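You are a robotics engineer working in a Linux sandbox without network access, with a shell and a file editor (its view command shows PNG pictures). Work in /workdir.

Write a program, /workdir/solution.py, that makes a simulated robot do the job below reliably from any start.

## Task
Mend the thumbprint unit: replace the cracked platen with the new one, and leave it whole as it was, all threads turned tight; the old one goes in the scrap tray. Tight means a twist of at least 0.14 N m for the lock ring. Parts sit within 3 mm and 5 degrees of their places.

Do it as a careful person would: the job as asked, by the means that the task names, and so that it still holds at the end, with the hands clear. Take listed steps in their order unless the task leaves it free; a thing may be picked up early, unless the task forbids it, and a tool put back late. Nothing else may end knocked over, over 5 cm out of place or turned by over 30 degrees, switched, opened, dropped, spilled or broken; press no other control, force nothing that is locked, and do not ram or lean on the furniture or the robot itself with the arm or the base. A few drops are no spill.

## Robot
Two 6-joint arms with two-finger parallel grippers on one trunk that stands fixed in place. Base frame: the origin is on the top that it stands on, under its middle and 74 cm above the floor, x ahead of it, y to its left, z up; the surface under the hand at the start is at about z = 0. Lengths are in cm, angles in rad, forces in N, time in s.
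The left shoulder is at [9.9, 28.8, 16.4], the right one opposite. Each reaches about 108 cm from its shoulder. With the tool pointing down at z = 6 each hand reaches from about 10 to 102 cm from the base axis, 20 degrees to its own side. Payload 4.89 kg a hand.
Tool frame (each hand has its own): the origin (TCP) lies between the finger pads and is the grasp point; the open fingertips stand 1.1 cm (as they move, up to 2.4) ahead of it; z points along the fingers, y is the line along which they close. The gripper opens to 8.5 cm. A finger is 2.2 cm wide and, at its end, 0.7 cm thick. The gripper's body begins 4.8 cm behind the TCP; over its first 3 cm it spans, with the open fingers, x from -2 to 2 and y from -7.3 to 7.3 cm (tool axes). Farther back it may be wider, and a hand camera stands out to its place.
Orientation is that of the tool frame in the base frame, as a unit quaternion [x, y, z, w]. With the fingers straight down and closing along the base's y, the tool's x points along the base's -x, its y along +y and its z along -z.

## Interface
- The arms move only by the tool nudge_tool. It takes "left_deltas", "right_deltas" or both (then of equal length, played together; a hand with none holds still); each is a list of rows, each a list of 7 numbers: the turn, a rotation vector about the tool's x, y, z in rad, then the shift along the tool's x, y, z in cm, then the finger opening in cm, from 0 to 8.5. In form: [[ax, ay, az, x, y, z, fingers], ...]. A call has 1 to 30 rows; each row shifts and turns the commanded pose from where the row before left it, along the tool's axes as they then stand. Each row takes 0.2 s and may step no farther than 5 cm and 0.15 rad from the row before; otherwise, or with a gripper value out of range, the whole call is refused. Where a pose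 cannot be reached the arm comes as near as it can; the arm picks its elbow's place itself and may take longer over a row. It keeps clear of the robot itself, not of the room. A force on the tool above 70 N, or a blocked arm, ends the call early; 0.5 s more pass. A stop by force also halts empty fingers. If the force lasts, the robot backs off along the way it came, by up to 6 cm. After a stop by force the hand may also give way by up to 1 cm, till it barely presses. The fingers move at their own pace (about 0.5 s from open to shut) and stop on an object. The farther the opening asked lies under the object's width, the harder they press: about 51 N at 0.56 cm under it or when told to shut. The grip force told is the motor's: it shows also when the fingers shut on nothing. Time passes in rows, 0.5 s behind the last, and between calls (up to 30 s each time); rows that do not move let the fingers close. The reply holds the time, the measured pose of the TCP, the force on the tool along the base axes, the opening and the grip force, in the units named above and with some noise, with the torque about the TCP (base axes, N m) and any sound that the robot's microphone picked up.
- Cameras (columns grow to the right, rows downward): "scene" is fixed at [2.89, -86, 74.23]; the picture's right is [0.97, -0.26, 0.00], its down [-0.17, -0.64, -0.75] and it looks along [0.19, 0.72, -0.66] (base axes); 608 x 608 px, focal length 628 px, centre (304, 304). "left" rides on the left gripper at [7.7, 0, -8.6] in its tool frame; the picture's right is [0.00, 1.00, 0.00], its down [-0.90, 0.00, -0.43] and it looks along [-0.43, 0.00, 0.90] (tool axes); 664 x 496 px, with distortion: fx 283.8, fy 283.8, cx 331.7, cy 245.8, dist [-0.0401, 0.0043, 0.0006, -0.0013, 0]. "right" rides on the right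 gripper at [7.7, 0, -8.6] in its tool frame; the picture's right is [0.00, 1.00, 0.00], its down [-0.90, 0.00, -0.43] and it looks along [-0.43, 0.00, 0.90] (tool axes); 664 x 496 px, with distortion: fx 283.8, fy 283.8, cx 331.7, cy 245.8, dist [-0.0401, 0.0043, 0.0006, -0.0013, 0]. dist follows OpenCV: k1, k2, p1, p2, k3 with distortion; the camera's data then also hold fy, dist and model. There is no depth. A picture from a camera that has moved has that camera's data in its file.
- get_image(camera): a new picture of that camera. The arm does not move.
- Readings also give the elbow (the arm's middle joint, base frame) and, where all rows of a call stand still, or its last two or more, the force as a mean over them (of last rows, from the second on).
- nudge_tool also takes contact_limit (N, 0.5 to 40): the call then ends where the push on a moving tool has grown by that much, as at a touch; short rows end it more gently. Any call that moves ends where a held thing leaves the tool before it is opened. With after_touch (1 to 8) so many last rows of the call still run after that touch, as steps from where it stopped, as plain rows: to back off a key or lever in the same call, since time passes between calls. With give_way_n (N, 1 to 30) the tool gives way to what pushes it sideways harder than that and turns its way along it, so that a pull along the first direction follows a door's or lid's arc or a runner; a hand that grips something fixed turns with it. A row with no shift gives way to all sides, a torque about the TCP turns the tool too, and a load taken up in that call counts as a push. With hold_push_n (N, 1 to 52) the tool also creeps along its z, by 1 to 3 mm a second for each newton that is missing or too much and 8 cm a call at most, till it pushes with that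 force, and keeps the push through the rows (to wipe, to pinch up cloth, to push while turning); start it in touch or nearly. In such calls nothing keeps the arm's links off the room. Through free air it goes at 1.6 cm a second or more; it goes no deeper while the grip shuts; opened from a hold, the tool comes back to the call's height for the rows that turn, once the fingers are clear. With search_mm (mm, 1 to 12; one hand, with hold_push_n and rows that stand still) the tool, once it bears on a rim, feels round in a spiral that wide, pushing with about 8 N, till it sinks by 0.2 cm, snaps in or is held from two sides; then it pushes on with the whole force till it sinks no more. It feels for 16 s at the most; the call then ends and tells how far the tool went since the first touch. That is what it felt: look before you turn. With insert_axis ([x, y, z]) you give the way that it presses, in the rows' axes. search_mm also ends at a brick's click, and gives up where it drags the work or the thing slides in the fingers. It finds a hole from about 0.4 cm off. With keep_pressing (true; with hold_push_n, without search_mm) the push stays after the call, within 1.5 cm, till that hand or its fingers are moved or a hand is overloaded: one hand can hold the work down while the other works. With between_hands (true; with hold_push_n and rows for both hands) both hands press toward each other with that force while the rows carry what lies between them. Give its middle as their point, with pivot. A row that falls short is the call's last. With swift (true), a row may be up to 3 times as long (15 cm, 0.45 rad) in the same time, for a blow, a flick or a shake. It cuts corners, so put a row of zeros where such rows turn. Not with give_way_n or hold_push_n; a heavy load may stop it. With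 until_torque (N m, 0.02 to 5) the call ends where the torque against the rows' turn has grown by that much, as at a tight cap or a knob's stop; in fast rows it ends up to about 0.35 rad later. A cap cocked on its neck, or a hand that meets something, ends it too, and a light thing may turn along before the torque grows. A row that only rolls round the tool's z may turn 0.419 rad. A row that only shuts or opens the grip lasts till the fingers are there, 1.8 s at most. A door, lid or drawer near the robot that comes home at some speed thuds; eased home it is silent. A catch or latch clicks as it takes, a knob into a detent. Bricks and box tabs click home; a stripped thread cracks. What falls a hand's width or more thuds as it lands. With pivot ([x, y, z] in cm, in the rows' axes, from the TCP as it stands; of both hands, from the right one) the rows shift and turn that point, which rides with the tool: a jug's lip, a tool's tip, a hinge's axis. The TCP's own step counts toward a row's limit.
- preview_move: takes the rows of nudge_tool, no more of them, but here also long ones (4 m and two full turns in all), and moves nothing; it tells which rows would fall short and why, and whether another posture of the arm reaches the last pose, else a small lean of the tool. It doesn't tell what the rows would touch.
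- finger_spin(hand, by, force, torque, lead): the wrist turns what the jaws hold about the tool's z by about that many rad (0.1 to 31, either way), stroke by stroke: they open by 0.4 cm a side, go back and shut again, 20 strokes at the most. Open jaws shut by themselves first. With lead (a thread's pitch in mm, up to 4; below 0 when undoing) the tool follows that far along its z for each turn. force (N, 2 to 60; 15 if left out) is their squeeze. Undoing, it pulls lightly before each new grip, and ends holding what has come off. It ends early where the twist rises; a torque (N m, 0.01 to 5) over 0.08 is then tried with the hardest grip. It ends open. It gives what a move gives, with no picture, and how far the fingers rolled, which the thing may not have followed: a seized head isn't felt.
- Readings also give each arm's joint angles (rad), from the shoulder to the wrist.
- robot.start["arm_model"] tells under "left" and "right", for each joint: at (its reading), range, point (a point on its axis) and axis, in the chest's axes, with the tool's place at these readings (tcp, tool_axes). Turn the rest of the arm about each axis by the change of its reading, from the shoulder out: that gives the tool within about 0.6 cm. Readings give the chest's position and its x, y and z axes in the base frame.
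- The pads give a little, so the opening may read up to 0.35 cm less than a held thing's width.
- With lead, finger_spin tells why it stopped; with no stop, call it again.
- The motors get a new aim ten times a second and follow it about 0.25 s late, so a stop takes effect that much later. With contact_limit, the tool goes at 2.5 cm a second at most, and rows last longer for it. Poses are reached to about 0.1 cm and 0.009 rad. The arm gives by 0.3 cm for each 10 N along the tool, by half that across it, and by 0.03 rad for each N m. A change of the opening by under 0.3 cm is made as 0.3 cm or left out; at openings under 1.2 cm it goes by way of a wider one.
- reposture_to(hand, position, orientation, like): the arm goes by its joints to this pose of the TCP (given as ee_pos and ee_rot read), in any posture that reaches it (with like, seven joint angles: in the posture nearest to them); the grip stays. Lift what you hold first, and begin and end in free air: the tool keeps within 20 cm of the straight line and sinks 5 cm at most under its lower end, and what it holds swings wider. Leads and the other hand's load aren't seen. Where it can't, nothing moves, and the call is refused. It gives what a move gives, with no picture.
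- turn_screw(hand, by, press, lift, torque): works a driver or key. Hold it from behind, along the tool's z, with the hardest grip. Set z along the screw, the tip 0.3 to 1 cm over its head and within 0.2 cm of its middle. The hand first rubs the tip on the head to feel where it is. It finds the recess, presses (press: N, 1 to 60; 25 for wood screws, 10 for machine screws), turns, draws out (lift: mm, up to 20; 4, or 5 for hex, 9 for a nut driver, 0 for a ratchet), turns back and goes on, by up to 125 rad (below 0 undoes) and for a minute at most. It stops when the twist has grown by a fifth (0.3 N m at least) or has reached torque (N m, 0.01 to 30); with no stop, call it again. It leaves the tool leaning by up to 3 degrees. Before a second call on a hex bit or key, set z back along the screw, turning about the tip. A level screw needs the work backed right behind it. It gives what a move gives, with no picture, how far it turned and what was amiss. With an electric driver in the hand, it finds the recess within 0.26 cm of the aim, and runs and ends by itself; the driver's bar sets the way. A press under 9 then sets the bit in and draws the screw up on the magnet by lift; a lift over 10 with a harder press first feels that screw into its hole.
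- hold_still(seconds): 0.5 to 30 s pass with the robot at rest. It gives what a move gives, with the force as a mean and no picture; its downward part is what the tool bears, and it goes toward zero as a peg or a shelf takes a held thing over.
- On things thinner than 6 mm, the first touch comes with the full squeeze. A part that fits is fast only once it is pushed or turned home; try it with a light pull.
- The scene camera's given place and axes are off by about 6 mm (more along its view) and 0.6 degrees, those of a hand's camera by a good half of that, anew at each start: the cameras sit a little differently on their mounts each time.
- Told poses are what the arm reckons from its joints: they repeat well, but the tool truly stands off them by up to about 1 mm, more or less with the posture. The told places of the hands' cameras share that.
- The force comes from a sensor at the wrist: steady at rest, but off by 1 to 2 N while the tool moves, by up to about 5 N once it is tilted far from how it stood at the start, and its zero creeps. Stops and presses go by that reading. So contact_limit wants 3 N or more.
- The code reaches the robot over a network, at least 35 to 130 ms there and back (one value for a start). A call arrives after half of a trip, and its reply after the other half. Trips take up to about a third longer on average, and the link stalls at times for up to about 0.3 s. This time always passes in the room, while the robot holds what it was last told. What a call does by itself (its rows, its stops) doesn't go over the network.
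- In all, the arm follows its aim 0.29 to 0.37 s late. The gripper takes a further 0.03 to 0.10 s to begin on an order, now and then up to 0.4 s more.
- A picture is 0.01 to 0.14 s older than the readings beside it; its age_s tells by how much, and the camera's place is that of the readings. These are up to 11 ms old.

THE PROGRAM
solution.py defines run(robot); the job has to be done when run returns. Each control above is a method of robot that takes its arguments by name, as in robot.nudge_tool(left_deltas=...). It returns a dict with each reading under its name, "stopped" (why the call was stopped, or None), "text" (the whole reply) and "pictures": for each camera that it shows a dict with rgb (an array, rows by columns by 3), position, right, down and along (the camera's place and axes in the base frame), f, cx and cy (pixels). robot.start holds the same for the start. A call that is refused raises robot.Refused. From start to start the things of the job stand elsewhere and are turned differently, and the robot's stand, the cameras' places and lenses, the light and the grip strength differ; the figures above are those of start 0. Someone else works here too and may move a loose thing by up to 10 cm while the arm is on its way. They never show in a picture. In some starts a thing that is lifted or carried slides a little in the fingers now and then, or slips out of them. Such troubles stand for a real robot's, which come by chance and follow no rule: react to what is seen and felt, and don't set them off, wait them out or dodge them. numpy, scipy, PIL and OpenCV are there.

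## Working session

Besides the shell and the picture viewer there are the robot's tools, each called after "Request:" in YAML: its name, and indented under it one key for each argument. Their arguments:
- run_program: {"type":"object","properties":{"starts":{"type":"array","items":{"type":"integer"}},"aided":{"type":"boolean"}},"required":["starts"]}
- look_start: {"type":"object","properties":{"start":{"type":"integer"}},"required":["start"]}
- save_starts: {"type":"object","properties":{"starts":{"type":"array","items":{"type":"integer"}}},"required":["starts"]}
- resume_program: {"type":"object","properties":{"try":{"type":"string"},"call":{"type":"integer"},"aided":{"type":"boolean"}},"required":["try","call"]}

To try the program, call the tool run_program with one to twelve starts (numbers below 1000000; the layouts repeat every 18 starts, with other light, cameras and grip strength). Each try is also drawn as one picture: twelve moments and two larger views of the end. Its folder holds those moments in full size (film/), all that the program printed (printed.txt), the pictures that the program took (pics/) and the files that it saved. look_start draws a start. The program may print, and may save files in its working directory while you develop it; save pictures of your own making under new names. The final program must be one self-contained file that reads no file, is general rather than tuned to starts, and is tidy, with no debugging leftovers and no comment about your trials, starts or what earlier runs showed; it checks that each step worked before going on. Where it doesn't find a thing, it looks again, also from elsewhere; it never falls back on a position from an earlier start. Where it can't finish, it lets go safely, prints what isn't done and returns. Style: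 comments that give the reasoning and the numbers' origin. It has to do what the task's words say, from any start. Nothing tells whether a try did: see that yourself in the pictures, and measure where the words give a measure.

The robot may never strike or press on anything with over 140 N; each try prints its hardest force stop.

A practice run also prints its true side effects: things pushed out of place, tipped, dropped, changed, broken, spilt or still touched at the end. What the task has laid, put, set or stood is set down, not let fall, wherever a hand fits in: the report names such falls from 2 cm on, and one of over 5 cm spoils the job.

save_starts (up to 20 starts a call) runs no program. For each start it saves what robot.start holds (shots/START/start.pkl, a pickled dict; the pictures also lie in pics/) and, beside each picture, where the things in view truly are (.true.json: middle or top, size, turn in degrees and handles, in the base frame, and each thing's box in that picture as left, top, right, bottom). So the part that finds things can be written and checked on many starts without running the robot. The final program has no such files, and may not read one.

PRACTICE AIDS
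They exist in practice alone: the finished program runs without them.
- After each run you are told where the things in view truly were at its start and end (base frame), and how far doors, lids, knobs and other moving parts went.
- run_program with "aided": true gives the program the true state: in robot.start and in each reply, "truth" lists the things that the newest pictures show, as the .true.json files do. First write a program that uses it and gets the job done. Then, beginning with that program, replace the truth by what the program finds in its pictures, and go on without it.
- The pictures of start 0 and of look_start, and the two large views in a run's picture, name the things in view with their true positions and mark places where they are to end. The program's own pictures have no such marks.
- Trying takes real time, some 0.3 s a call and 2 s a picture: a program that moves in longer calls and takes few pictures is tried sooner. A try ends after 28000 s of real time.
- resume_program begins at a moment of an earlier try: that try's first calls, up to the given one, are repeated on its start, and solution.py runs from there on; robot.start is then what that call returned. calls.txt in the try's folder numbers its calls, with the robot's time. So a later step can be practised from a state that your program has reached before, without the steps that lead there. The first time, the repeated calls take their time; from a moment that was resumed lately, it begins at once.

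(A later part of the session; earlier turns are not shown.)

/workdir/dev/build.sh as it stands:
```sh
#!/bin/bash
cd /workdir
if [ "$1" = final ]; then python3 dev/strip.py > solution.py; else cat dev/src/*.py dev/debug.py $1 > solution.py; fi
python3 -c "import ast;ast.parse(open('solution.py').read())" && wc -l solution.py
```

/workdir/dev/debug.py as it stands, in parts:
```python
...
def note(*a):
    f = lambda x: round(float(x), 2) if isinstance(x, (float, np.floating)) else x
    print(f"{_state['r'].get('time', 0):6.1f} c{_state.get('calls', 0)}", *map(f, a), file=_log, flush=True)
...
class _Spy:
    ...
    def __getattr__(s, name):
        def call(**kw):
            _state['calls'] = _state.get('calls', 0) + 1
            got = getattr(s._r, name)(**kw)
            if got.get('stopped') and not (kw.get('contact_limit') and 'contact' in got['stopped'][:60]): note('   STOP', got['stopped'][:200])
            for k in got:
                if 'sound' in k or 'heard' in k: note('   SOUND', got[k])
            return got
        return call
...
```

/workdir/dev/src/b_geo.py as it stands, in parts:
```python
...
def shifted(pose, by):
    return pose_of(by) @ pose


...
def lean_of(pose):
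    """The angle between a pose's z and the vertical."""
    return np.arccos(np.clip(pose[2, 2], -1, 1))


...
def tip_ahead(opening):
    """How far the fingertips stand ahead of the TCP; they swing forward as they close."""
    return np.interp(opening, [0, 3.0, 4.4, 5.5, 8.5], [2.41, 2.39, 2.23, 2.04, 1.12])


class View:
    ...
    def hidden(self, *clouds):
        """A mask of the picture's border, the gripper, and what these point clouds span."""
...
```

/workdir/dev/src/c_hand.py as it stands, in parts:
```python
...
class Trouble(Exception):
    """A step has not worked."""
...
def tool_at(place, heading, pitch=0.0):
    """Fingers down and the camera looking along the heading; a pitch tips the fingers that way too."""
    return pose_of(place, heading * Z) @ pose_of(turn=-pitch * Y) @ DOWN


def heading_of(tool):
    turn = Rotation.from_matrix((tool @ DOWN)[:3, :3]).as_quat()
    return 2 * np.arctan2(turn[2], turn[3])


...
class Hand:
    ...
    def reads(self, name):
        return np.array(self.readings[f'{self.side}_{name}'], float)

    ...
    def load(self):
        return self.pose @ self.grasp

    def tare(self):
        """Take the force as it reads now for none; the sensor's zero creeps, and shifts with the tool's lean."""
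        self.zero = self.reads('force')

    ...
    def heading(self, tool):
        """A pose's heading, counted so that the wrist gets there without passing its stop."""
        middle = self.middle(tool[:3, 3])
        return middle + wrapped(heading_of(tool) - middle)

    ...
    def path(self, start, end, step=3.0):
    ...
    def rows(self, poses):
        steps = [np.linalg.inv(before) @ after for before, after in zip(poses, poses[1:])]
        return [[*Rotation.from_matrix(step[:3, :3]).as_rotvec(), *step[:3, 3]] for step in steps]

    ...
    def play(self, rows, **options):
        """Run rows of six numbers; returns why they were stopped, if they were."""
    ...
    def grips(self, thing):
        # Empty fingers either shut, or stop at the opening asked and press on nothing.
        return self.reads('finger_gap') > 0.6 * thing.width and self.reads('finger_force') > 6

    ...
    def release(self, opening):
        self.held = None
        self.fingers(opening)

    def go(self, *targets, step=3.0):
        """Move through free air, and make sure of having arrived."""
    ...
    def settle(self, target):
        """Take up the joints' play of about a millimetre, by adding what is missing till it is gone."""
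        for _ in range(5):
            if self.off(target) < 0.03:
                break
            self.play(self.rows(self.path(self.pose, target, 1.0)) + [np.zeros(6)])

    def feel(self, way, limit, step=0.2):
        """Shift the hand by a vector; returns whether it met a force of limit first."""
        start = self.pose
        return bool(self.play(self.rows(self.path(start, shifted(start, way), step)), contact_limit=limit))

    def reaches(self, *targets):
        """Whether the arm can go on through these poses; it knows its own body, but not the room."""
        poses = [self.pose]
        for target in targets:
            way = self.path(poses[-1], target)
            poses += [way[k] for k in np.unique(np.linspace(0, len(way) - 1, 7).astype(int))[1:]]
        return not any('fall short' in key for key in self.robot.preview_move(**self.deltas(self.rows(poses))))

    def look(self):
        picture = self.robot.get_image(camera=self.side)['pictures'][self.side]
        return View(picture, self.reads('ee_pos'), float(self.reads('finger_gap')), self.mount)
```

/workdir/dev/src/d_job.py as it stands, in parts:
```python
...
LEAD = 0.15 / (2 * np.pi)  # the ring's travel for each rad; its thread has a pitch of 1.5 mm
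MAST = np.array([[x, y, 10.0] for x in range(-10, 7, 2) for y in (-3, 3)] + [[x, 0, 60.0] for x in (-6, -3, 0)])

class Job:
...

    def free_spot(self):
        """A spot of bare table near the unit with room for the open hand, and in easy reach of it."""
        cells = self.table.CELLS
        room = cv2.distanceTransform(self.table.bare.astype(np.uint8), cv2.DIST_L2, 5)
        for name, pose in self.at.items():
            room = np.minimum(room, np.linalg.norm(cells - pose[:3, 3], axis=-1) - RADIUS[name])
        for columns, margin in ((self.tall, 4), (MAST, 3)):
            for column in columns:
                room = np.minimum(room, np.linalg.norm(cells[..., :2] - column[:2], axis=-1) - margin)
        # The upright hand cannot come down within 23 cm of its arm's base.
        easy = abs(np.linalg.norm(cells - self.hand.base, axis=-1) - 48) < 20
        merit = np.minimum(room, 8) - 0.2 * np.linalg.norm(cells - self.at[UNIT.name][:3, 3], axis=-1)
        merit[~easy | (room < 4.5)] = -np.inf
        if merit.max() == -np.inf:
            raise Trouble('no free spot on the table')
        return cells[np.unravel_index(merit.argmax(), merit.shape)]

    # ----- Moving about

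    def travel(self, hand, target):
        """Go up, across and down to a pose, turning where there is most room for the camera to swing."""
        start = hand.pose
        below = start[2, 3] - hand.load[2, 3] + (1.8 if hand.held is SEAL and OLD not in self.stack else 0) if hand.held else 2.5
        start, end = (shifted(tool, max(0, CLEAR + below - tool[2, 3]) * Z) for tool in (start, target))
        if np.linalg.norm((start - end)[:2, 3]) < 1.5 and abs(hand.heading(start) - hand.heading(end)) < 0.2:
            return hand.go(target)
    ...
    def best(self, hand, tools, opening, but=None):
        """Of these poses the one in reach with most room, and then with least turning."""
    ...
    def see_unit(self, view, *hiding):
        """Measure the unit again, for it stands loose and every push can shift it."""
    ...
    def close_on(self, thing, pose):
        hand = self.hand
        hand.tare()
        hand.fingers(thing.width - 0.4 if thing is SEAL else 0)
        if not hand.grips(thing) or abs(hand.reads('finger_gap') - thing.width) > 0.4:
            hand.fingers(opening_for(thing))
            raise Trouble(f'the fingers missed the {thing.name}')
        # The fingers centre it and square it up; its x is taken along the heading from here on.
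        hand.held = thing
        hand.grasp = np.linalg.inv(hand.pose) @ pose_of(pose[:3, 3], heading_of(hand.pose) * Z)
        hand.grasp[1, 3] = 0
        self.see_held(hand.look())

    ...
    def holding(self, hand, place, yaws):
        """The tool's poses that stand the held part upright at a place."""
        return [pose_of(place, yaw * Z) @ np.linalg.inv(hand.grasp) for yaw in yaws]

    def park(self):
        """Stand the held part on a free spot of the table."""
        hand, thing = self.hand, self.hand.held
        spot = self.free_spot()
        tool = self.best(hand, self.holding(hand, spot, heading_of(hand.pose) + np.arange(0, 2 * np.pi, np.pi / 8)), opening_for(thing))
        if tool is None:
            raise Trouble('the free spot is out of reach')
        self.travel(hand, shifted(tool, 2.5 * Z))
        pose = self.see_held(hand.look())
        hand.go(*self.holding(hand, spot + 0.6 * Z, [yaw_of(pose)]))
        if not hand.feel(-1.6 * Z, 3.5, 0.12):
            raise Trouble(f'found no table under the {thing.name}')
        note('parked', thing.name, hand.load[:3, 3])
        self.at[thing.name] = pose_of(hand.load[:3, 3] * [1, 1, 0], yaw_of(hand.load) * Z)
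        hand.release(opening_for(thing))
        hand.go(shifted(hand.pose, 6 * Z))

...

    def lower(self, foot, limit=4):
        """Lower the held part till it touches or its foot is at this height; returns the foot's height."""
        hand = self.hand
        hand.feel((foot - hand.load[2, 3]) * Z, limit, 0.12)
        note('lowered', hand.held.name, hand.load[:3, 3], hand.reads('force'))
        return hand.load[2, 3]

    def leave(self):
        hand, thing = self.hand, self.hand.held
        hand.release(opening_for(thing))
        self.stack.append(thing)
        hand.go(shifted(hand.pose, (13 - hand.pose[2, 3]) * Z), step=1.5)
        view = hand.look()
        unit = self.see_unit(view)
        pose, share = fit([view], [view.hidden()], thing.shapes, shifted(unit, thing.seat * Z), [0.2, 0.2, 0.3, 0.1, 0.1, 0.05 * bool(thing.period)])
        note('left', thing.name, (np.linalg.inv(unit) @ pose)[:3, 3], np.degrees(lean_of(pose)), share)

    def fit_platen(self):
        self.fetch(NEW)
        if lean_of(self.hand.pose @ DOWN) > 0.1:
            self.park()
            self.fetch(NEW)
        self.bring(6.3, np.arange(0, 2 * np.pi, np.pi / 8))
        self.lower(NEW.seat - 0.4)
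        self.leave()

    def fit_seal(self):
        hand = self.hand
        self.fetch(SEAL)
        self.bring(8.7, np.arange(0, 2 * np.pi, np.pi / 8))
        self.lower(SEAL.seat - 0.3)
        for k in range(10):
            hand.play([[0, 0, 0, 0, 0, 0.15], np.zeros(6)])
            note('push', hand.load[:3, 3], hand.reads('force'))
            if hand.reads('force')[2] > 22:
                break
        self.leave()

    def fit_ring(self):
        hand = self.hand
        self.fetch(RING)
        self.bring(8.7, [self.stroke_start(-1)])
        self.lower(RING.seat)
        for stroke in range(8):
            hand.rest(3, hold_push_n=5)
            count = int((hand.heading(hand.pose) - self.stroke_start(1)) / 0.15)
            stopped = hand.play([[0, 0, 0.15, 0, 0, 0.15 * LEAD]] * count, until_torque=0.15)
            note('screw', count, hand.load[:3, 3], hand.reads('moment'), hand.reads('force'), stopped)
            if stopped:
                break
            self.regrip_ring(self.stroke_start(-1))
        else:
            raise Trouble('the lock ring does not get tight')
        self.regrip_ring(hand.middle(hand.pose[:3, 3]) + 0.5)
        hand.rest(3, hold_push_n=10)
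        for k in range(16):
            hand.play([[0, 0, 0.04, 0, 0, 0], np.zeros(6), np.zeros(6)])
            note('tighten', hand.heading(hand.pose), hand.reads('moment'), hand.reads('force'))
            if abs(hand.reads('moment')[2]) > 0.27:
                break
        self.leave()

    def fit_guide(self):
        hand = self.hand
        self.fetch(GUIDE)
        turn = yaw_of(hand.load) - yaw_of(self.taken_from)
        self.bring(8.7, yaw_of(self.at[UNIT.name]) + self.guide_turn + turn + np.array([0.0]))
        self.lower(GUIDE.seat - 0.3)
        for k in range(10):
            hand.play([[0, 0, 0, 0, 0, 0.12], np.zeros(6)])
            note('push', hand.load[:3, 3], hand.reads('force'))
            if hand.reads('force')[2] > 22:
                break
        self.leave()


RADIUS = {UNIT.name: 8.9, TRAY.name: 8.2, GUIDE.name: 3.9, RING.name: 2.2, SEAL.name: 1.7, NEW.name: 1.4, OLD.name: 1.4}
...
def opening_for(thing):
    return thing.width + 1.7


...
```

```bash
cd /workdir && python3 - <<'EOF'
s = open('dev/src/c_hand.py').read()
s = s.replace('''    def reaches(self, *targets):''', '''    def press(self, force, floor):
        """Bear straight down till the push reaches a force or the TCP a height."""
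        line = self.pose[:3, 3]
        for _ in range(25):
            if self.push >= force or self.pose[2, 3] <= floor:
                break
            # The load shifts the joints' play, so each step steers back to the line, but leaves the
            # hand the 0.15 cm that it gives sideways for each 10 N.
            step = 0.7 * (line - self.pose[:3, 3] + 0.015 * (self.reads('force') - self.zero))
            step[2] = -0.15 if self.push < 15 else -0.25
            self.play(self.rows([self.pose, shifted(self.pose, step)]) + [np.zeros(6)])
            note('press', self.pose[:3, 3], self.reads('force') - self.zero, self.reads('finger_gap'))

    def ease(self):
        """Take the push off again; the arm gives 0.3 cm for each 10 N."""
        self.play(self.rows(self.path(self.pose, shifted(self.pose, 0.035 * max(self.push, 0) * Z), 0.4)) + [np.zeros(6)])

    def reaches(self, *targets):''')
open('dev/src/c_hand.py', 'w').write(s)

s = open('dev/src/d_job.py').read()
a = s.index('    def free_spot(self):'); b = s.index('    # ----- Moving about')
s = s[:a] + '''    def free_spots(self):
        """Spots of bare table near the unit with room for the open hand, the handiest first."""
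        cells = self.table.CELLS
        room = cv2.distanceTransform(self.table.bare.astype(np.uint8), cv2.DIST_L2, 5)
        for name, pose in self.at.items():
            room = np.minimum(room, np.linalg.norm(cells - pose[:3, 3], axis=-1) - RADIUS[name])
        for columns, margin in ((self.tall, 4), (MAST, 3)):
            for column in columns:
                room = np.minimum(room, np.linalg.norm(cells[..., :2] - column[:2], axis=-1) - margin)
        merit = (np.minimum(room, 8) - 0.2 * np.linalg.norm(cells - self.at[UNIT.name][:3, 3], axis=-1)
                 - 0.1 * np.maximum(0, cells[..., 1] * self.helper.outward))
        # The upright hand cannot come down within 23 cm of its arm's base.
        merit[(room < 4.5) | (abs(np.linalg.norm(cells - self.hand.base, axis=-1) - 48) > 20)] = -np.inf
        while merit.max() > -np.inf:
            spot = cells[np.unravel_index(merit.argmax(), merit.shape)]
            merit[np.linalg.norm(cells - spot, axis=-1) < 6] = -np.inf
            yield spot

''' + s[b:]
s = s.replace('''        spot = self.free_spot()
        tool = self.best(hand, self.holding(hand, spot, heading_of(hand.pose) + np.arange(0, 2 * np.pi, np.pi / 8)), opening_for(thing))
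        if tool is None:
            raise Trouble('the free spot is out of reach')
''', '''        for spot in self.free_spots():
            tool = self.best(hand, self.holding(hand, spot, heading_of(hand.pose) + AROUND), opening_for(thing))
            note('spot', spot, tool is not None)
            if tool is not None:
                break
        else:
            raise Trouble('no free spot on the table')
''')
s = s.replace("MAST = np.array(", "AROUND = np.arange(0, 2 * np.pi, np.pi / 8)\nMAST = np.array(")
a = s.index('    def lower(self, foot'); b = s.index('    def leave(self):')
s = s[:a] + '''    def lower(self, foot):
        """Lower the held part till its foot is within 2 mm of this height, trying round about if it meets a rim."""
        hand = self.hand
        line = hand.pose
        hand.tare()
        for radius, angle in [(0, 0)] + [(radius, angle) for radius in (0.08, 0.16) for angle in np.arange(6) * np.pi / 3]:
            if radius:
                aside = [radius * np.cos(angle), radius * np.sin(angle), hand.pose[2, 3] + 0.25 - line[2, 3]]
                hand.feel(0.25 * Z, 10)
                hand.settle(shifted(line, aside))
            hand.feel((foot - 0.3 - hand.load[2, 3]) * Z, 5, 0.12)
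            note('lowered', hand.held.name, radius, hand.load[:3, 3], hand.reads('force'))
            if hand.load[2, 3] < foot + 0.2:
                return
        raise Trouble(f'the {hand.held.name} does not go in')

    def press_home(self, thing, opening, force):
        """Press a part down with the fingertips, which stand on its top either side of the glass."""
        hand = self.hand
        hand.opening = opening
        top = self.at[UNIT.name][:3, 3] + (thing.seat + thing.height + tip_ahead(opening)) * Z
        over = tool_at(top * [1, 1, 0] + 11.8 * Z, hand.heading(hand.pose))
        hand.go(over)
        hand.settle(over)
        hand.tare()
        hand.feel((top[2] - 0.3 - hand.pose[2, 3]) * Z, 4, 0.15)
        note('touch', hand.pose[2, 3] - top[2])
        hand.press(force, top[2] - 0.4)
        hand.ease()
        note('pressed', hand.pose[2, 3] - top[2], hand.push)
        self.check(thing)

''' + s[b:]
a = s.index('    def leave(self):'); b = s.index('    def fit_platen(self):')
s = s[:a] + '''    def leave(self):
        hand, thing = self.hand, self.hand.held
        hand.release(opening_for(thing))
        self.stack.append(thing)
        self.check(thing)

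    def check(self, thing):
        hand = self.hand
        hand.go(shifted(hand.pose, (13 - hand.pose[2, 3]) * Z), step=1.5)
        view = hand.look()
        unit = self.see_unit(view)
        pose, share = fit([view], [view.hidden()], thing.shapes, shifted(unit, thing.seat * Z), [0.2, 0.2, 0.3, 0.1, 0.1, 0.05 * bool(thing.period)])
        note('left', thing.name, (np.linalg.inv(unit) @ pose)[:3, 3], np.degrees(lean_of(pose)), share)

''' + s[b:]
s = s.replace("self.lower(NEW.seat - 0.4)", "self.lower(NEW.seat)")
a = s.index("        self.lower(SEAL.seat - 0.3)"); b = s.index('    def fit_ring(self):')
s = s[:a] + '''        hand.tare()
        hand.press(20, hand.pose[2, 3] - hand.load[2, 3] + SEAL.seat)
        hand.ease()
        self.leave()
        self.press_home(SEAL, 2.45, 25)

''' + s[b:]
s = s.replace("        self.lower(RING.seat)\n", "        self.lower(6.0)\n")
a = s.index("        self.lower(GUIDE.seat - 0.3)"); b = s.index('\n\nRADIUS')
s = s[:a] + '''        self.lower(GUIDE.seat + 0.15)
        self.leave()
        self.press_home(GUIDE, 3.6, 47)
''' + s[b:]
s = s.replace('''        if not hand.grips(thing) or abs(''', '''        note('closed', thing.name, hand.reads('finger_gap'), hand.reads('finger_force'), hand.reads('force') - hand.zero)
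        if not hand.grips(thing) or abs(''')
open('dev/src/d_job.py', 'w').write(s)

s = open('dev/debug.py').read()
s = s.replace('''not (kw.get('contact_limit') and 'contact' in got['stopped'][:60])''', '''not (kw.get('contact_limit') and 'changed by' in got['stopped'])''')
s = s.replace('''                if 'sound' in k or 'heard' in k: note('   SOUND', got[k])''', '''                if 'sound' in k or 'heard' in k: note('   SOUND', got[k])
                if 'fall short' in k: note('   SHORT', k, str(got[k])[:200])''')
open('dev/debug.py', 'w').write(s)
EOF
dev/build.sh
```

```text
1195 solution.py
```

Request:
run_program:
  starts: [0,1,2,3,5,6,7,8,9,10,11,12]
  aided: true

```text
start 0: the program ran to its end; ended at 250 s after 170 calls; force stops 0; side effects: tr cracked is still touched; tr seal is still touched; picture: runs/016_start0/film.png
truly, at the start (base frame, cm): thumbprint unit middle [15.6, 0.4, 3.2], turned -126.0 degrees; platen middle [24.9, -15.1, 1.6], turned -26.0 degrees; finger guide middle [15.6, 0.4, 6.9], turned -126.0 degrees; cracked platen middle [15.6, 0.4, 7.1], turned -126.0 degrees; scrap tray top [22.0, 29.0, 0.4], turned -90.0 degrees; leaflet middle [50.8, -33.1, 13.3], turned -89.0 degrees
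truly, at the end (base frame, cm): thumbprint unit middle [15.6, 0.4, 3.2], turned -126.0 degrees; platen middle [24.9, -15.1, 1.6], turned -26.0 degrees; platen seal middle [27.9, -10.0, 18.8], turned 107.0 degrees; lock ring middle [6.9, -14.0, 1.4], turned -82.0 degrees; finger guide middle [32.0, -4.0, 1.9], turned -104.0 degrees; cracked platen middle [21.9, 27.8, 9.9], turned 179.0 degrees; scrap tray top [22.0, 29.0, 0.4], turned -90.0 degrees; scrap tray middle [22.0, 29.0, 1.4], turned -90.0 degrees; leaflet middle [50.8, -33.1, 13.3], turned -89.0 degrees
CRASH Trouble('the left hand could not get to [22. 29.  4.]')
time 249.6 calls 170 pics 29

start 1: the program ran to its end; ended at 104 s after 76 calls; force stops 0; side effects: tr ring is still touched; picture: runs/016_start1/film.png
truly, at the start (base frame, cm): thumbprint unit middle [24.0, -4.5, 3.2], turned -31.0 degrees; platen middle [35.2, -17.4, 1.6], turned -25.0 degrees; finger guide middle [24.0, -4.5, 6.9], turned -31.0 degrees; cracked platen middle [24.0, -4.5, 7.1], turned -31.0 degrees; scrap tray top [27.0, 19.0, 0.4], turned -90.0 degrees; leaflet middle [49.1, -36.3, 13.3], turned -89.0 degrees; scrap tray middle [27.0, 19.0, 1.4], turned -90.0 degrees
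truly, at the end (base frame, cm): thumbprint unit middle [21.9, -8.7, 3.2], turned -38.0 degrees; platen middle [35.2, -17.4, 1.6], turned -25.0 degrees; lock ring middle [21.9, -8.7, 7.0], turned -38.0 degrees; finger guide middle [10.1, -14.0, 1.9], turned -32.0 degrees; cracked platen middle [21.9, -8.7, 7.1], turned -40.0 degrees; scrap tray top [27.0, 19.0, 0.4], turned -90.0 degrees; scrap tray middle [27.0, 19.0, 1.4], turned -90.0 degrees; leaflet middle [49.1, -36.3, 13.3], turned -89.0 degrees
CRASH Slipped('the lock ring slipped out of the fingers')
time 104.4 calls 76 pics 19

start 2: the program ran to its end; ended at 673 s after 480 calls; force stops 0; side effects: tr guide is still touched; picture: runs/016_start2/film.png
truly, at the start (base frame, cm): thumbprint unit middle [22.3, -5.1, 3.2], turned -98.0 degrees; platen middle [35.9, -18.4, 1.6], turned -102.0 degrees; finger guide middle [22.3, -5.1, 6.9], turned -98.0 degrees; cracked platen middle [22.3, -5.1, 7.1], turned -98.0 degrees; scrap tray top [17.0, 19.0, 0.4], turned -90.0 degrees; leaflet middle [42.6, -44.8, 13.3], turned -99.0 degrees; scrap tray middle [17.0, 19.0, 1.4], turned -90.0 degrees
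truly, at the end (base frame, cm): thumbprint unit middle [22.2, -5.3, 3.2], turned -98.0 degrees; platen middle [22.1, -5.3, 7.1], turned -102.0 degrees; lock ring middle [22.2, -5.3, 7.0], turned 165.0 degrees; finger guide middle [22.3, -5.4, 7.4], turned -97.0 degrees; cracked platen middle [17.3, 17.6, 1.8], turned -180.0 degrees; scrap tray top [17.0, 19.0, 0.4], turned -90.0 degrees; scrap tray middle [17.0, 19.0, 1.4], turned -90.0 degrees; leaflet middle [42.6, -44.8, 13.3], turned -99.0 degrees
CRASH Trouble('the finger guide does not go in')
time 672.9 calls 480 pics 63

start 3: the program ran to its end; ended at 674 s after 477 calls; force stops 0; side effects: none; picture: runs/016_start3/film.png
truly, at the start (base frame, cm): thumbprint unit middle [25.0, -8.9, 3.2], turned -135.0 degrees; platen middle [26.5, -26.2, 1.6], turned -70.0 degrees; finger guide middle [25.0, -8.9, 6.9], turned -135.0 degrees; cracked platen middle [25.0, -8.9, 7.1], turned -135.0 degrees; scrap tray top [27.0, 19.0, 0.4], turned -90.0 degrees; leaflet middle [50.3, -31.5, 13.3], turned -78.0 degrees
truly, at the end (base frame, cm): thumbprint unit middle [24.9, -9.0, 3.2], turned -135.0 degrees; platen middle [24.8, -9.0, 7.1], turned -70.0 degrees; lock ring middle [24.9, -9.0, 7.0], turned 25.0 degrees; finger guide middle [24.9, -9.0, 6.9], turned -135.0 degrees; cracked platen middle [26.8, 17.5, 1.8], turned 180.0 degrees; scrap tray top [27.0, 19.0, 0.4], turned -90.0 degrees; scrap tray middle [27.0, 19.0, 1.4], turned -90.0 degrees; leaflet middle [50.3, -31.5, 13.3], turned -78.0 degrees
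CRASH Trouble('the right hand could not get to [25. -9. 13.]')
time 674.1 calls 477 pics 64

start 5: the program ran to its end; ended at 196 s after 138 calls; force stops 0; side effects: none; picture: runs/016_start5/film.png
truly, at the start (base frame, cm): thumbprint unit middle [21.6, 2.3, 3.2], turned -150.0 degrees; platen middle [21.1, -15.6, 1.6], turned 133.0 degrees; lock ring middle [21.6, 2.3, 7.0], turned -150.0 degrees; finger guide middle [21.6, 2.3, 6.9], turned -150.0 degrees; cracked platen middle [21.6, 2.3, 7.1], turned -150.0 degrees; scrap tray top [32.0, 24.0, 0.4], turned -90.0 degrees; leaflet middle [56.0, -33.8, 13.3], turned -102.0 degrees; scrap tray middle [32.0, 24.0, 1.4], turned -90.0 degrees
truly, at the end (base frame, cm): thumbprint unit middle [21.6, 2.3, 3.2], turned -150.0 degrees; platen middle [21.1, -15.6, 1.6], turned 133.0 degrees; platen seal middle [21.8, 1.0, 7.9], turned -155.0 degrees; lock ring middle [12.0, -13.0, 1.4], turned -125.0 degrees; finger guide middle [35.0, -8.0, 1.9], turned -150.0 degrees; cracked platen middle [21.7, 1.5, 7.5], turned -155.0 degrees; scrap tray top [32.0, 24.0, 0.4], turned -90.0 degrees; scrap tray middle [32.0, 24.0, 1.4], turned -90.0 degrees
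CRASH Slipped('the seal slipped out of the fingers')
time 195.6 calls 138 pics 26

start 6: the program ran to its end; ended at 592 s after 424 calls; force stops 0; side effects: none; picture: runs/016_start6/film.png
truly, at the start (base frame, cm): thumbprint unit middle [28.9, -5.0, 3.2], turned -95.0 degrees; platen middle [13.8, -11.8, 1.6], turned 175.0 degrees; finger guide middle [28.9, -5.0, 6.9], turned -95.0 degrees; cracked platen middle [28.9, -5.0, 7.1], turned -95.0 degrees; scrap tray top [22.0, 14.0, 0.4], turned -90.0 degrees; leaflet middle [44.9, -45.7, 13.3], turned -101.0 degrees
truly, at the end (base frame, cm): thumbprint unit middle [28.8, -5.0, 3.2], turned -95.0 degrees; platen middle [28.8, -5.0, 7.1], turned 176.0 degrees; lock ring middle [28.8, -5.0, 7.0], turned -42.0 degrees; finger guide middle [28.8, -5.0, 6.9], turned -95.0 degrees; cracked platen middle [22.1, 12.7, 1.8], turned 180.0 degrees; scrap tray top [22.0, 14.0, 0.4], turned -90.0 degrees; scrap tray middle [22.0, 14.0, 1.4], turned -90.0 degrees; leaflet middle [44.9, -45.7, 13.3], turned -101.0 degrees
CRASH Trouble('the right hand could not get to [29. -5. 13.]')
time 591.7 calls 424 pics 64

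start 7: the program ran to its end; ended at 581 s after 414 calls; force stops 0; side effects: none; picture: runs/016_start7/film.png
truly, at the start (base frame, cm): thumbprint unit middle [9.9, -14.6, 3.2], turned -48.0 degrees; platen middle [28.2, -4.9, 1.6], turned -170.0 degrees; finger guide middle [9.9, -14.6, 6.9], turned -48.0 degrees; cracked platen middle [9.9, -14.6, 7.1], turned -48.0 degrees; scrap tray top [22.0, 14.0, 0.4], turned -90.0 degrees; leaflet middle [39.2, -36.5, 13.3], turned -106.0 degrees
truly, at the end (base frame, cm): thumbprint unit middle [9.8, -14.8, 3.2], turned -48.0 degrees; platen middle [9.8, -14.8, 7.1], turned -169.0 degrees; lock ring middle [9.8, -14.8, 7.0], turned -168.0 degrees; finger guide middle [9.8, -14.8, 6.9], turned -48.0 degrees; cracked platen middle [22.0, 12.0, 1.8], turned 180.0 degrees; scrap tray top [22.0, 14.0, 0.4], turned -90.0 degrees; leaflet middle [39.2, -36.5, 13.3], turned -106.0 degrees; scrap tray middle [22.0, 14.0, 1.4], turned -90.0 degrees
time 581.2 calls 414 pics 68

start 8: the program ran to its end; ended at 600 s after 408 calls; force stops 0; side effects: none; picture: runs/016_start8/film.png
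truly, at the start (base frame, cm): thumbprint unit middle [17.4, -5.8, 3.2], turned -73.0 degrees; platen middle [32.5, -3.1, 1.6], turned -110.0 degrees; finger guide middle [17.4, -5.8, 6.9], turned -73.0 degrees; cracked platen middle [17.4, -5.8, 7.1], turned -73.0 degrees; scrap tray top [27.0, 19.0, 0.4], turned -90.0 degrees; leaflet middle [41.8, -35.8, 13.3], turned -85.0 degrees; scrap tray middle [27.0, 19.0, 1.4], turned -90.0 degrees
truly, at the end (base frame, cm): thumbprint unit middle [17.3, -6.0, 3.2], turned -73.0 degrees; platen middle [17.3, -6.0, 7.1], turned -110.0 degrees; lock ring middle [17.3, -6.0, 7.0], turned 142.0 degrees; finger guide middle [17.3, -6.0, 6.9], turned -73.0 degrees; cracked platen middle [27.3, 17.8, 1.8], turned 179.0 degrees; scrap tray top [27.0, 19.0, 0.4], turned -90.0 degrees; leaflet middle [43.3, -35.3, 13.3], turned -88.0 degrees; scrap tray middle [27.0, 19.0, 1.4], turned -90.0 degrees
time 600.2 calls 408 pics 68

start 9: the program ran to its end; ended at 239 s after 160 calls; force stops 0; side effects: tr cracked is still touched; tr seal is still touched; picture: runs/016_start9/film.png
truly, at the start (base frame, cm): thumbprint unit middle [20.0, 2.5, 3.2], turned -152.0 degrees; platen middle [20.4, -27.5, 1.6], turned 141.0 degrees; finger guide middle [20.0, 2.5, 6.9], turned -152.0 degrees; cracked platen middle [20.0, 2.5, 7.1], turned -152.0 degrees; scrap tray top [22.0, 24.0, 0.4], turned -90.0 degrees; leaflet middle [50.2, -36.8, 13.3], turned -92.0 degrees; scrap tray middle [22.0, 24.0, 1.4], turned -90.0 degrees
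truly, at the end (base frame, cm): thumbprint unit middle [20.0, 2.4, 3.2], turned -152.0 degrees; platen middle [20.4, -27.5, 1.6], turned 141.0 degrees; platen seal middle [28.0, -10.0, 18.8], turned 112.0 degrees; lock ring middle [23.9, -14.0, 1.4], turned -113.0 degrees; finger guide middle [33.9, -7.0, 1.9], turned -174.0 degrees; cracked platen middle [22.1, 23.4, 2.8], turned 178.0 degrees; scrap tray top [22.0, 24.0, 0.4], turned -90.0 degrees; scrap tray middle [22.0, 24.0, 1.4], turned -90.0 degrees; leaflet middle [50.2, -36.8, 13.3], turned -92.0 degrees
CRASH Trouble('found no tray under the cracked platen')
time 238.7 calls 160 pics 29

start 10: the program ran to its end; ended at 530 s after 387 calls; force stops 0; side effects: none; picture: runs/016_start10/film.png
truly, at the start (base frame, cm): thumbprint unit middle [15.3, 15.0, 3.2], turned 110.0 degrees; platen middle [4.5, 8.9, 1.6], turned -3.0 degrees; finger guide middle [15.3, 15.0, 6.9], turned 110.0 degrees; cracked platen middle [15.3, 15.0, 7.1], turned 110.0 degrees; scrap tray top [22.6, -11.3, 0.4], turned 135.0 degrees; scrap tray middle [22.6, -11.3, 1.4], turned 135.0 degrees
truly, at the end (base frame, cm): thumbprint unit middle [15.1, 15.1, 3.2], turned 110.0 degrees; platen middle [15.1, 15.2, 7.1], turned -4.0 degrees; lock ring middle [15.1, 15.1, 7.0], turned -35.0 degrees; finger guide middle [15.1, 15.1, 6.9], turned 110.0 degrees; cracked platen middle [23.1, -9.5, 1.8], turned 0.0 degrees; scrap tray top [22.6, -11.3, 0.4], turned 135.0 degrees; scrap tray middle [22.6, -11.3, 1.4], turned 135.0 degrees
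time 529.8 calls 387 pics 65

start 11: the program ran to its end; ended at 288 s after 215 calls; force stops 0; side effects: none; picture: runs/016_start11/film.png
truly, at the start (base frame, cm): thumbprint unit middle [31.6, -13.3, 3.2], turned -69.0 degrees; platen middle [23.5, -36.3, 1.6], turned 110.0 degrees; lock ring middle [31.6, -13.3, 7.0], turned -69.0 degrees; finger guide middle [31.6, -13.3, 6.9], turned -69.0 degrees; cracked platen middle [31.6, -13.3, 7.1], turned -69.0 degrees; scrap tray top [27.0, 19.0, 0.4], turned -90.0 degrees; leaflet middle [53.7, -41.5, 13.3], turned -90.0 degrees
truly, at the end (base frame, cm): thumbprint unit middle [31.5, -13.3, 3.2], turned -69.0 degrees; platen middle [16.4, -26.8, 1.4], turned 36.0 degrees; platen seal middle [47.9, -9.0, 0.4], turned -90.0 degrees; lock ring middle [42.0, 0.1, 1.4], turned -44.0 degrees; finger guide middle [20.0, -1.0, 1.9], turned -69.0 degrees; cracked platen middle [26.8, 17.8, 1.8], turned 179.0 degrees; scrap tray top [27.0, 19.0, 0.4], turned -90.0 degrees; leaflet middle [53.7, -41.5, 13.3], turned -90.0 degrees; scrap tray middle [27.0, 19.0, 1.4], turned -90.0 degrees
CRASH Slipped('the new platen slipped out of the fingers')
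time 288.0 calls 215 pics 34

start 12: the program ran to its end; ended at 166 s after 113 calls; force stops 0; side effects: none; picture: runs/016_start12/film.png
truly, at the start (base frame, cm): thumbprint unit middle [13.4, 6.8, 3.2], turned -106.0 degrees; platen middle [28.7, 1.8, 1.6], turned 12.0 degrees; finger guide middle [13.4, 6.8, 6.9], turned -106.0 degrees; cracked platen middle [13.4, 6.8, 7.1], turned -106.0 degrees; scrap tray top [22.0, 29.0, 0.4], turned -90.0 degrees
truly, at the end (base frame, cm): thumbprint unit middle [13.4, 6.8, 3.2], turned -106.0 degrees; platen middle [28.7, 1.8, 1.6], turned 12.0 degrees; platen seal middle [13.3, 6.8, 7.7], turned -107.0 degrees; lock ring middle [13.4, 6.8, 7.5], turned -89.0 degrees; finger guide middle [16.0, -10.1, 1.9], turned -105.0 degrees; cracked platen middle [13.3, 6.8, 7.1], turned -107.0 degrees; scrap tray top [22.0, 29.0, 0.4], turned -90.0 degrees; scrap tray middle [22.0, 29.0, 1.4], turned -90.0 degrees
CRASH Slipped('the lock ring slipped out of the fingers')
time 165.7 calls 113 pics 23
```

```bash
cd /workdir && cat > dev/lg.sh <<'EOF'
#!/bin/bash
# lg.sh run n [width]: last n lines
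grep -v '^  File\|^    \|^$' /workdir/runs/$1/log.txt | tail -$2 | cut -c1-${3:-190}
EOF
chmod +x dev/lg.sh; for r in 0 1 5 9; do echo == $r; dev/lg.sh 016_start$r 11; done; grep -h SHORT runs/016_*/log.txt | cut -c1-230 | head -5
```

```text
== 0
 227.7 c155 part [ 1.3  5.4 -5.7] [-2.3 -6.2  3.4] 2.76
 229.1 c156 part [ 1.5  6.4 -6.4] [-2.2 -7.3  3.2] 2.76
 230.4 c157 part [ 2.2  6.1 -7.5] [-3.  -6.9  4.2] 2.76
 231.7 c158 part [ 1.8  6.6 -6.9] [-3.1 -6.9  4.1] 2.76
 233.0 c159 part [ 2.   7.5 -6.8] [-2.8 -7.8  3.4] 2.76
 234.3 c160 part [ 1.   5.4 -5.6] [-2.9 -6.2  3.1] 2.76
 235.7 c161 part [ 0.4 -0.1 -0.4] [-1.8 -0.8 -1.6] 2.76
 246.3 c167   v028 l [21.63 28.95 15.05] -1.57 unit15.6,0.4,0.0/y-126 plat24.9,-15.1,0.0 seal27.9,-10.0,18.4 guid32.0,-4.0,0.0/y-104 old21.6,27.7,12.0/t90 tray22.0,29.0,0.0
 246.3 c167 tray [21.6  28.98  0.  ] [(np.float64(0.7483870967741936), array([22.07, 29.38]))]
 249.6 c170 CRASH Traceback (most recent call last):
<run_path>.Trouble: the left hand could not get to [22. 29.  4.]
== 1
  85.5 c62 unit [22.05 -5.68] 141.79 0.52
  97.4 c70 closed lock ring 4.06 40.6 [-3.1  2.3  0.1]
  97.4 c71   v018 r [21.9  -5.6   8.69] -1.82 unit21.5,-7.3,0.0/y-40 plat35.2,-17.4,0.0 ring21.5,-7.3,5.6 guid10.1,-14.0,0.0/y-32 old21.5,-7.3,5.5 tray27.0,19.0,0.0
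  97.4 c71 held lock ring [-0.06  0.03  0.  ] 0.14 | free [ 1.   -0.01  0.5 ] 3.45 0.55
  98.8 c72 undo [-0.02  0.01 -0.16] [-4.7  5.3 -0.1]
  99.9 c73 undo [ 0.07 -0.01 -0.25] [-6.7  7.6  0.3]
 101.0 c74 undo [ 0.03  0.15 -0.42] [-9.3  7.8  2.8]
 102.1 c75 undo [ 0.01  0.22 -0.42] [-12.    5.3   4.3]
 102.1 c76    STOP stopped in row 2 (right hand): the held thing left the tool; the commanded pose is now the measured one
 104.4 c76 CRASH Traceback (most recent call last):
<run_path>.Slipped: the lock ring slipped out of the fingers
== 5
 186.3 c130 closed seal 3.36 18.9 [-0.3  0.2 -0.1]
 186.3 c131   v025 r [21.6   2.36  9.82] 3.28 unit21.6,2.3,0.0/y-150 plat21.1,-15.6,0.0 seal21.6,2.4,7.3 ring12.0,-13.0,0.0 guid35.0,-8.0,0.0/y-150 old21.6,2.4,5.5 tray32.0,24.0,0.0
 186.3 c131 held seal [ 0.02 -0.    0.  ] 0.82 | free [ 0.01 -0.01  0.04] 1.14 0.84
 188.9 c133 lift 9.92 [-0.1 -0.2 -0.1]
 190.0 c134 lift 9.99 [-0.2 -0.2 -0.5]
 191.1 c135 lift 10.09 [-0.2  0.  -1.1]
 192.2 c136 lift 10.18 [-0.1 -0.2 -0.8]
 193.3 c137 lift 10.32 [-0.3 -0.4 -1.3]
 193.3 c138    STOP stopped in row 8 (right hand): the held thing left the tool; the commanded pose is now the measured one
 195.6 c138 CRASH Traceback (most recent call last):
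<run_path>.Slipped: the seal slipped out of the fingers
== 9
 215.3 c147 part [ 2.4  4.9 -6.4] [-1.1 -5.3  4.9] 2.76
 216.7 c148 part [ 1.6  4.9 -7. ] [-0.1 -5.   5. ] 2.76
 218.0 c149 part [ 1.8  4.4 -7.6] [-0.4 -5.7  5.1] 2.76
 219.3 c150 part [ 1.1  4.8 -7.3] [ 0.7 -5.4  4.7] 2.76
 220.6 c151 part [ 2.   5.2 -6.4] [-0.3 -6.2  4.6] 2.76
 221.9 c152 part [ 0.8  0.1 -2.6] [ 0.7 -0.1  0.4] 2.76
 223.2 c153 part [ 1.3  0.8 -2.2] [ 0.8 -0.2  0.5] 2.76
 232.5 c158   v028 l [21.62 23.52 14.99] -1.58 unit20.0,2.4,0.0/y-152 plat20.4,-27.5,0.0 seal28.0,-10.0,18.4 ring23.9,-14.0,0.0 guid33.9,-7.0,0.0/y-174 old21.6,22.2,11.8/t89 tray22.0,24.0,0.
 232.5 c158 tray [21.7  23.53  0.  ] [(np.float64(0.56), array([22.01, 24.58]))]
 238.7 c160 CRASH Traceback (most recent call last):
<run_path>.Trouble: found no tray under the cracked platen
 264.3 c181    SHORT right hand would fall short row 10, 11, 12, 13 (row 10: the arm would meet the robot's body; short by 2.0 cm and 0.0 rad; no clear posture reaches the last pose from here; it does with the tool turned by [-0.2
 264.3 c182    SHORT right hand would fall short row 9, 10, 11, 12, 13 (row 9: the arm would meet the robot's body; short by 1.8 cm and 0.035 rad; no clear posture reaches the last pose from here; it does with the tool turned by [
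 264.3 c183    SHORT right hand would fall short row 9, 10, 11, 12, 13 (row 9: the arm would meet the robot's body; short by 2.0 cm and 0.07 rad; no clear posture reaches the last pose from here; it does with the tool turned by [-
 264.3 c184    SHORT right hand would fall short row 9, 10, 11, 12, 13 (row 9: the arm would meet the robot's body; short by 2.1 cm and 0.087 rad; no clear posture reaches the last pose from here; it does with the tool turned by [
 264.3 c185    SHORT right hand would fall short row 9, 10, 11, 12, 13 (row 9: the arm would meet the robot's body; short by 1.4 cm and 0.07 rad; no clear posture reaches the last pose from here; it does with the tool turned by [-
```

```bash
cd /workdir && for r in 11 12; do echo == $r; dev/lg.sh 016_start$r 13; done; echo == 2; grep -n 'lowered' runs/016_start2/log.txt | cut -c1-120 | tail -16;  dev/lg.sh 016_start3 18 120
```

```text
== 11
 264.3 c198    SHORT right hand would fall short row 12, 13 (row 12: the arm would meet the robot's body; short by 1.6 cm and 0.0 rad; no clear posture reaches the last pose from here; it do
 264.3 c199    SHORT right hand would fall short row 13 (row 13: the arm would meet the robot's body; short by 1.9 cm and 0.0 rad; no clear posture reaches the last pose from here; it does w
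 274.3 c203   v031 r [ 23.91 -36.57  14.72] 0.79 unit31.5,-13.3,0.0/y-69 plat23.5,-36.3,0.0 ring42.0,0.1,0.0 guid20.0,-1.0,0.0/y-69 old26.8,17.8,-0.2/t90 tray27.0,19.0,0.0
 274.3 c203 fetch new platen [ 23.5  -36.89   0.  ] [array([ 23.54, -36.29])]
 276.0 c205   v032 r [ 23.9  -35.98   6.78] 0.79 unit31.5,-13.3,0.0/y-69 plat23.5,-36.3,0.0 ring42.0,0.1,0.0 guid20.0,-1.0,0.0/y-69 old26.8,17.8,-0.2/t90 tray27.0,19.0,0.0
 276.0 c205 near [ 23.47 -36.33] 0.73
 285.9 c212 closed new platen 2.76 38.7 [-0.1  0.2  0.3]
 285.9 c213   v033 r [ 23.81 -35.95   3.59] 0.79 unit31.5,-13.3,0.0/y-69 plat23.4,-36.3,0.0 ring42.0,0.1,0.0 guid20.0,-1.0,0.0/y-69 old26.8,17.8,-0.2/t90 tray27.0,19.0,0.0
 285.9 c213 held new platen [ 0.01 -0.02 -0.  ] 0.61 | free [ 1.01  0.01 -0.15] 17.94 0.59
 285.9 c214 spot [ 32. -31.   0.] True
 285.9 c215    STOP stopped in row 6 (right hand): the held thing left the tool; the commanded pose is now the measured one
 288.0 c215 CRASH Traceback (most recent call last):
<run_path>.Slipped: the new platen slipped out of the fingers
== 12
 138.0 c97   v020 r [13.43  6.73  8.92] -1.35 unit13.4,6.8,0.0/y-106 plat28.7,1.8,0.0 ring13.4,6.8,5.8 guid16.0,-10.1,0.0/y-105 old13.4,6.8,5.5 tray22.0,29.0,0.0
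 138.0 c97 held lock ring [0.02 0.01 0.  ] 0.67 | free [-0.62 -0.02  0.52] 4.8 0.48
 142.9 c98 stroke [13.41  6.74  5.96] [-0.05 -0.02 -0.01] [-0.1  0.3 -3.4]
 148.7 c102   v021 r [13.38  6.74  8.98] -1.35 unit13.4,6.8,0.0/y-106 plat28.7,1.8,0.0 seal13.4,6.8,7.3 ring13.4,6.8,5.9 guid16.0,-10.1,0.0/y-105 old13.4,6.8,5.5 tray22.0,29.0,0.0
 148.7 c102 unit [13.39  6.76] 74.5 0.9
 156.1 c108 closed lock ring 4.41 39.1 [0.7 2.7 1.8]
 156.1 c109   v022 r [13.37  6.81  9.01] -1.35 unit13.4,6.8,0.0/y-106 plat28.7,1.8,0.0 seal13.4,6.8,7.3 ring13.4,6.8,5.9 guid16.0,-10.1,0.0/y-105 old13.4,6.8,5.5 tray22.0,29.0,0.0
 156.1 c109 held lock ring [-0.01  0.01 -0.  ] 0.69 | free [ 1.   -0.01 -0.77] 7.73 0.58
 160.9 c110 stroke [13.37  6.75  6.05] [-0.04 -0.07 -0.01] [3.  0.3 0.1]
 164.4 c112 pull lock ring 0.01 10.04 -1.7 [-0.03 -0.09 -0.01]
 164.4 c113    STOP stopped in row 5 (right hand): the held thing left the tool; the commanded pose is now the measured one
 165.7 c113 CRASH Traceback (most recent call last):
<run_path>.Slipped: the lock ring slipped out of the fingers
== 2
182: 416.2 c296 lowered lock ring 0.08 [22.41 -5.08  8.12] [-0.2  0.2  0.4]
183: 424.9 c303 lowered lock ring 0.08 [22.28 -5.13  8.13] [0.  0.  0.4]
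184: 436.6 c310 lowered lock ring 0.08 [22.24 -5.21  6.07] [ 0.2  0.6 -2.7]
236: 572.8 c398 lowered finger guide 0 [22.22 -5.22  5.48] [0.2 0.2 0.5]
237: 581.4 c405 lowered finger guide 0.08 [22.36 -5.18  5.47] [-0.1  0.5  0.2]
238: 590.1 c412 lowered finger guide 0.08 [22.22 -5.17  5.45] [ 0.  -0.1  1.1]
239: 598.7 c419 lowered finger guide 0.08 [22.14 -5.17  5.51] [0.2 0.2 0.6]
240: 607.2 c426 lowered finger guide 0.08 [22.13 -5.1   5.48] [0.  0.2 0.7]
241: 615.7 c433 lowered finger guide 0.08 [22.13 -5.23  5.51] [-0.1 -0.1  0.3]
242: 624.0 c440 lowered finger guide 0.08 [22.21 -5.34  5.5 ] [0.  0.2 0.1]
243: 632.1 c447 lowered finger guide 0.16 [22.37 -5.25  5.73] [0.2 0.  0.7]
244: 640.7 c454 lowered finger guide 0.16 [22.28 -5.03  5.72] [0.3 0.  0.6]
245: 649.5 c461 lowered finger guide 0.16 [22.15 -5.08  5.75] [0.5 0.4 0.6]
246: 658.1 c468 lowered finger guide 0.16 [22.08 -5.18  5.72] [0.2 0.5 0.2]
247: 666.7 c475 lowered finger guide 0.16 [22.14 -5.37  5.73] [0.2 0.6 0.5]
248: 672.9 c480 lowered finger guide 0.16 [22.29 -5.34  5.72] [0.1 0.4 0.7]
 649.8 c458 unit [24.86 -8.96] 44.45 0.99
 649.8 c458 left finger guide [ 0.01 -0.05  5.08] 0.37 0.94
 659.0 c465 touch 0.11
 660.1 c466 press [24.89 -8.89 11.27] [-0.2 -0.1  2.9] 3.7
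 661.3 c467 press [24.89 -8.93 11.25] [-0.6  0.7  8.1] 3.7
 662.4 c468 press [24.91 -8.9  11.24] [-1.7 -1.  11.1] 3.7
 664.2 c469 press [24.91 -8.91 11.26] [-2.2 -0.1 16.2] 3.4
 665.4 c470 press [24.89 -8.88 11.25] [-0.8 -1.  21.4] 3.4
 666.6 c471 press [24.92 -8.87 11.23] [-3.4 -1.7 27.3] 3.4
 666.6 c472    SOUND snap
 667.7 c472 press [24.88 -8.92 11.13] [-3.2 -2.4 32.7] 3.43
 668.9 c473 press [24.86 -8.89 11.12] [-4.4 -4.4 38.1] 3.46
 670.0 c474 press [24.86 -8.89 11.11] [-4.4 -3.7 45.6] 3.53
 671.2 c475 press [24.88 -8.92 11.1 ] [-3.5 -2.6 50.5] 3.56
 673.2 c476 pressed 0.02 6.8
 673.2 c477    STOP stopped in row 3 (right hand): the held thing left the tool; the commanded pose is now the measured 
 674.1 c477 CRASH Traceback (most recent call last):
<run_path>.Trouble: the right hand could not get to [25. -9. 13.]
```

```bash
cd /workdir && python3 - <<'EOF'
import pickle, glob
last=None
for f in sorted(glob.glob('runs/016_start8/v*.pkl')):
    p=pickle.load(open(f,'rb'))
    for t in p['truth'] or []:
        if t['name']=='leaflet':
            k=(tuple(t['centre']),t['yaw'])
            if k!=last: print(f[-8:],k,p['reply']['time'],p['reply']['right_ee_pos'])
            last=k; lf=f
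EOF
grep -n 'v00[0-9]\|v01[0-6]\|spot\|STEP' runs/016_start8/log.txt | cut -c1-90 | head -24
python3 - <<'EOF'
import cv2, numpy as np, glob
ims=[]
for r in (5,12,11):
    fs=sorted(glob.glob(f'/workdir/runs/016_start{r}/film/*'))
    print(fs[-3:])
EOF
sed -n '/STEP remove_ring/,$p' runs/016_start1/log.txt | cut -c1-170 | head -5
```

```text
v000.pkl ((41.8, -35.8, 13.3), -85.0) 9.1 [31.97, -16.1, 34.08]
v030.pkl ((42.4, -35.6, 13.3), -86.0) 256.6 [41.95, -2.94, 5.06]
v031.pkl ((43.3, -35.3, 13.3), -88.0) 265.5 [32.25, -2.99, 14.37]
1:   0.0 c0 STEP survey
2:   9.1 c5   v000 l [32.   16.   33.96] 0.0 unit17.4,-5.8,0.0/y-73 plat32.5,-3.1,0.0 ring
3:   9.1 c6   v001 r [ 31.97 -16.1   34.08] -0.0 unit17.4,-5.8,0.0/y-73 plat32.5,-3.1,0.0 
4:  15.2 c9   v002 l [20.03 16.04 34.03] 0.0 unit17.4,-5.8,0.0/y-73 plat32.5,-3.1,0.0 ring
5:  15.2 c10   v003 r [ 19.95 -16.04  33.96] -0.0 unit17.4,-5.8,0.0/y-73 plat32.5,-3.1,0.0
6:  19.2 c11 STEP calibrate
7:  22.1 c13   v004 r [17.15 -5.7  24.02] 0.92 unit17.4,-5.8,0.0/y-73 plat32.5,-3.1,0.0 ri
8:  28.1 c16   v005 r [16.92 -6.34 18.95] -1.39 unit17.4,-5.8,0.0/y-73 plat32.5,-3.1,0.0 r
9:  30.6 c19   v006 r [16.87 -6.22 12.96] -1.39 unit17.4,-5.8,0.0/y-73 plat32.5,-3.1,0.0 r
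10:  35.0 c22   v007 r [16.88 -6.21 12.93] 0.11 unit17.4,-5.8,0.0/y-73 plat32.5,-3.1,0.0 r
11:  39.5 c25   v008 r [16.85 -6.21 13.12] 1.72 unit17.4,-5.8,0.0/y-73 plat32.5,-3.1,0.0 r
12:  43.8 c28   v009 r [16.81 -6.18 12.97] 3.21 unit17.4,-5.8,0.0/y-73 plat32.5,-3.1,0.0 r
13:  46.5 c31   v010 r [16.92 -6.39 18.98] 3.22 unit17.4,-5.8,0.0/y-73 plat32.5,-3.1,0.0 r
14:  50.8 c34   v011 r [16.83 -6.22 18.95] 1.72 unit17.4,-5.8,0.0/y-73 plat32.5,-3.1,0.0 r
16:  50.8 c34 STEP remove_guide
17:  52.7 c37   v012 r [17.37 -5.83 13.01] 1.86 unit17.4,-5.8,0.0/y-73 plat32.5,-3.1,0.0 r
21:  64.5 c46   v013 r [17.4  -5.74  8.11] 1.86 unit17.4,-5.9,0.0/y-73 plat32.5,-3.1,0.0 s
25:  69.0 c49 spot [  2. -14.   0.] True
26:  72.2 c51   v014 r [  2.08 -14.     5.54] 1.86 unit17.4,-5.9,0.0/y-73 plat32.5,-3.1,0.
29:  78.7 c55 STEP remove_ring
30:  85.3 c57   v015 r [17.48 -5.83 12.93] -1.6 unit17.4,-5.9,0.0/y-73 plat32.5,-3.1,0.0 r
33:  90.9 c61   v016 r [17.38 -5.84  8.62] -1.59 unit17.4,-5.9,0.0/y-73 plat32.5,-3.1,0.0 
62: 166.1 c108 spot [14. 10.  0.] True
66: 175.7 c114 STEP remove_seal
['/workdir/runs/016_start5/film/09_149s.png', '/workdir/runs/016_start5/film/10_168s.png', '/workdir/runs/016_start5/film/11_196s.png']
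['/workdir/runs/016_start12/film/09_126s.png', '/workdir/runs/016_start12/film/10_151s.png', '/workdir/runs/016_start12/film/11_166s.png']
['/workdir/runs/016_start11/film/09_203s.png', '/workdir/runs/016_start11/film/10_254s.png', '/workdir/runs/016_start11/film/11_288s.png']
  80.0 c60 STEP remove_ring
  85.5 c62   v017 r [23.97 -4.52 13.02] -1.7 unit21.0,-7.1,0.0/y-38 plat35.2,-17.4,0.0 ring21.0,-7.1,5.6 guid10.1,-14.0,0.0/y-32 old21.0,-7.2,5.5 tray27.0,19.0,0.0
  85.5 c62 unit [22.05 -5.68] 141.79 0.52
  97.4 c70 closed lock ring 4.06 40.6 [-3.1  2.3  0.1]
  97.4 c71   v018 r [21.9  -5.6   8.69] -1.82 unit21.5,-7.3,0.0/y-40 plat35.2,-17.4,0.0 ring21.5,-7.3,5.6 guid10.1,-14.0,0.0/y-32 old21.5,-7.3,5.5 tray27.0,19.0,0.0
```

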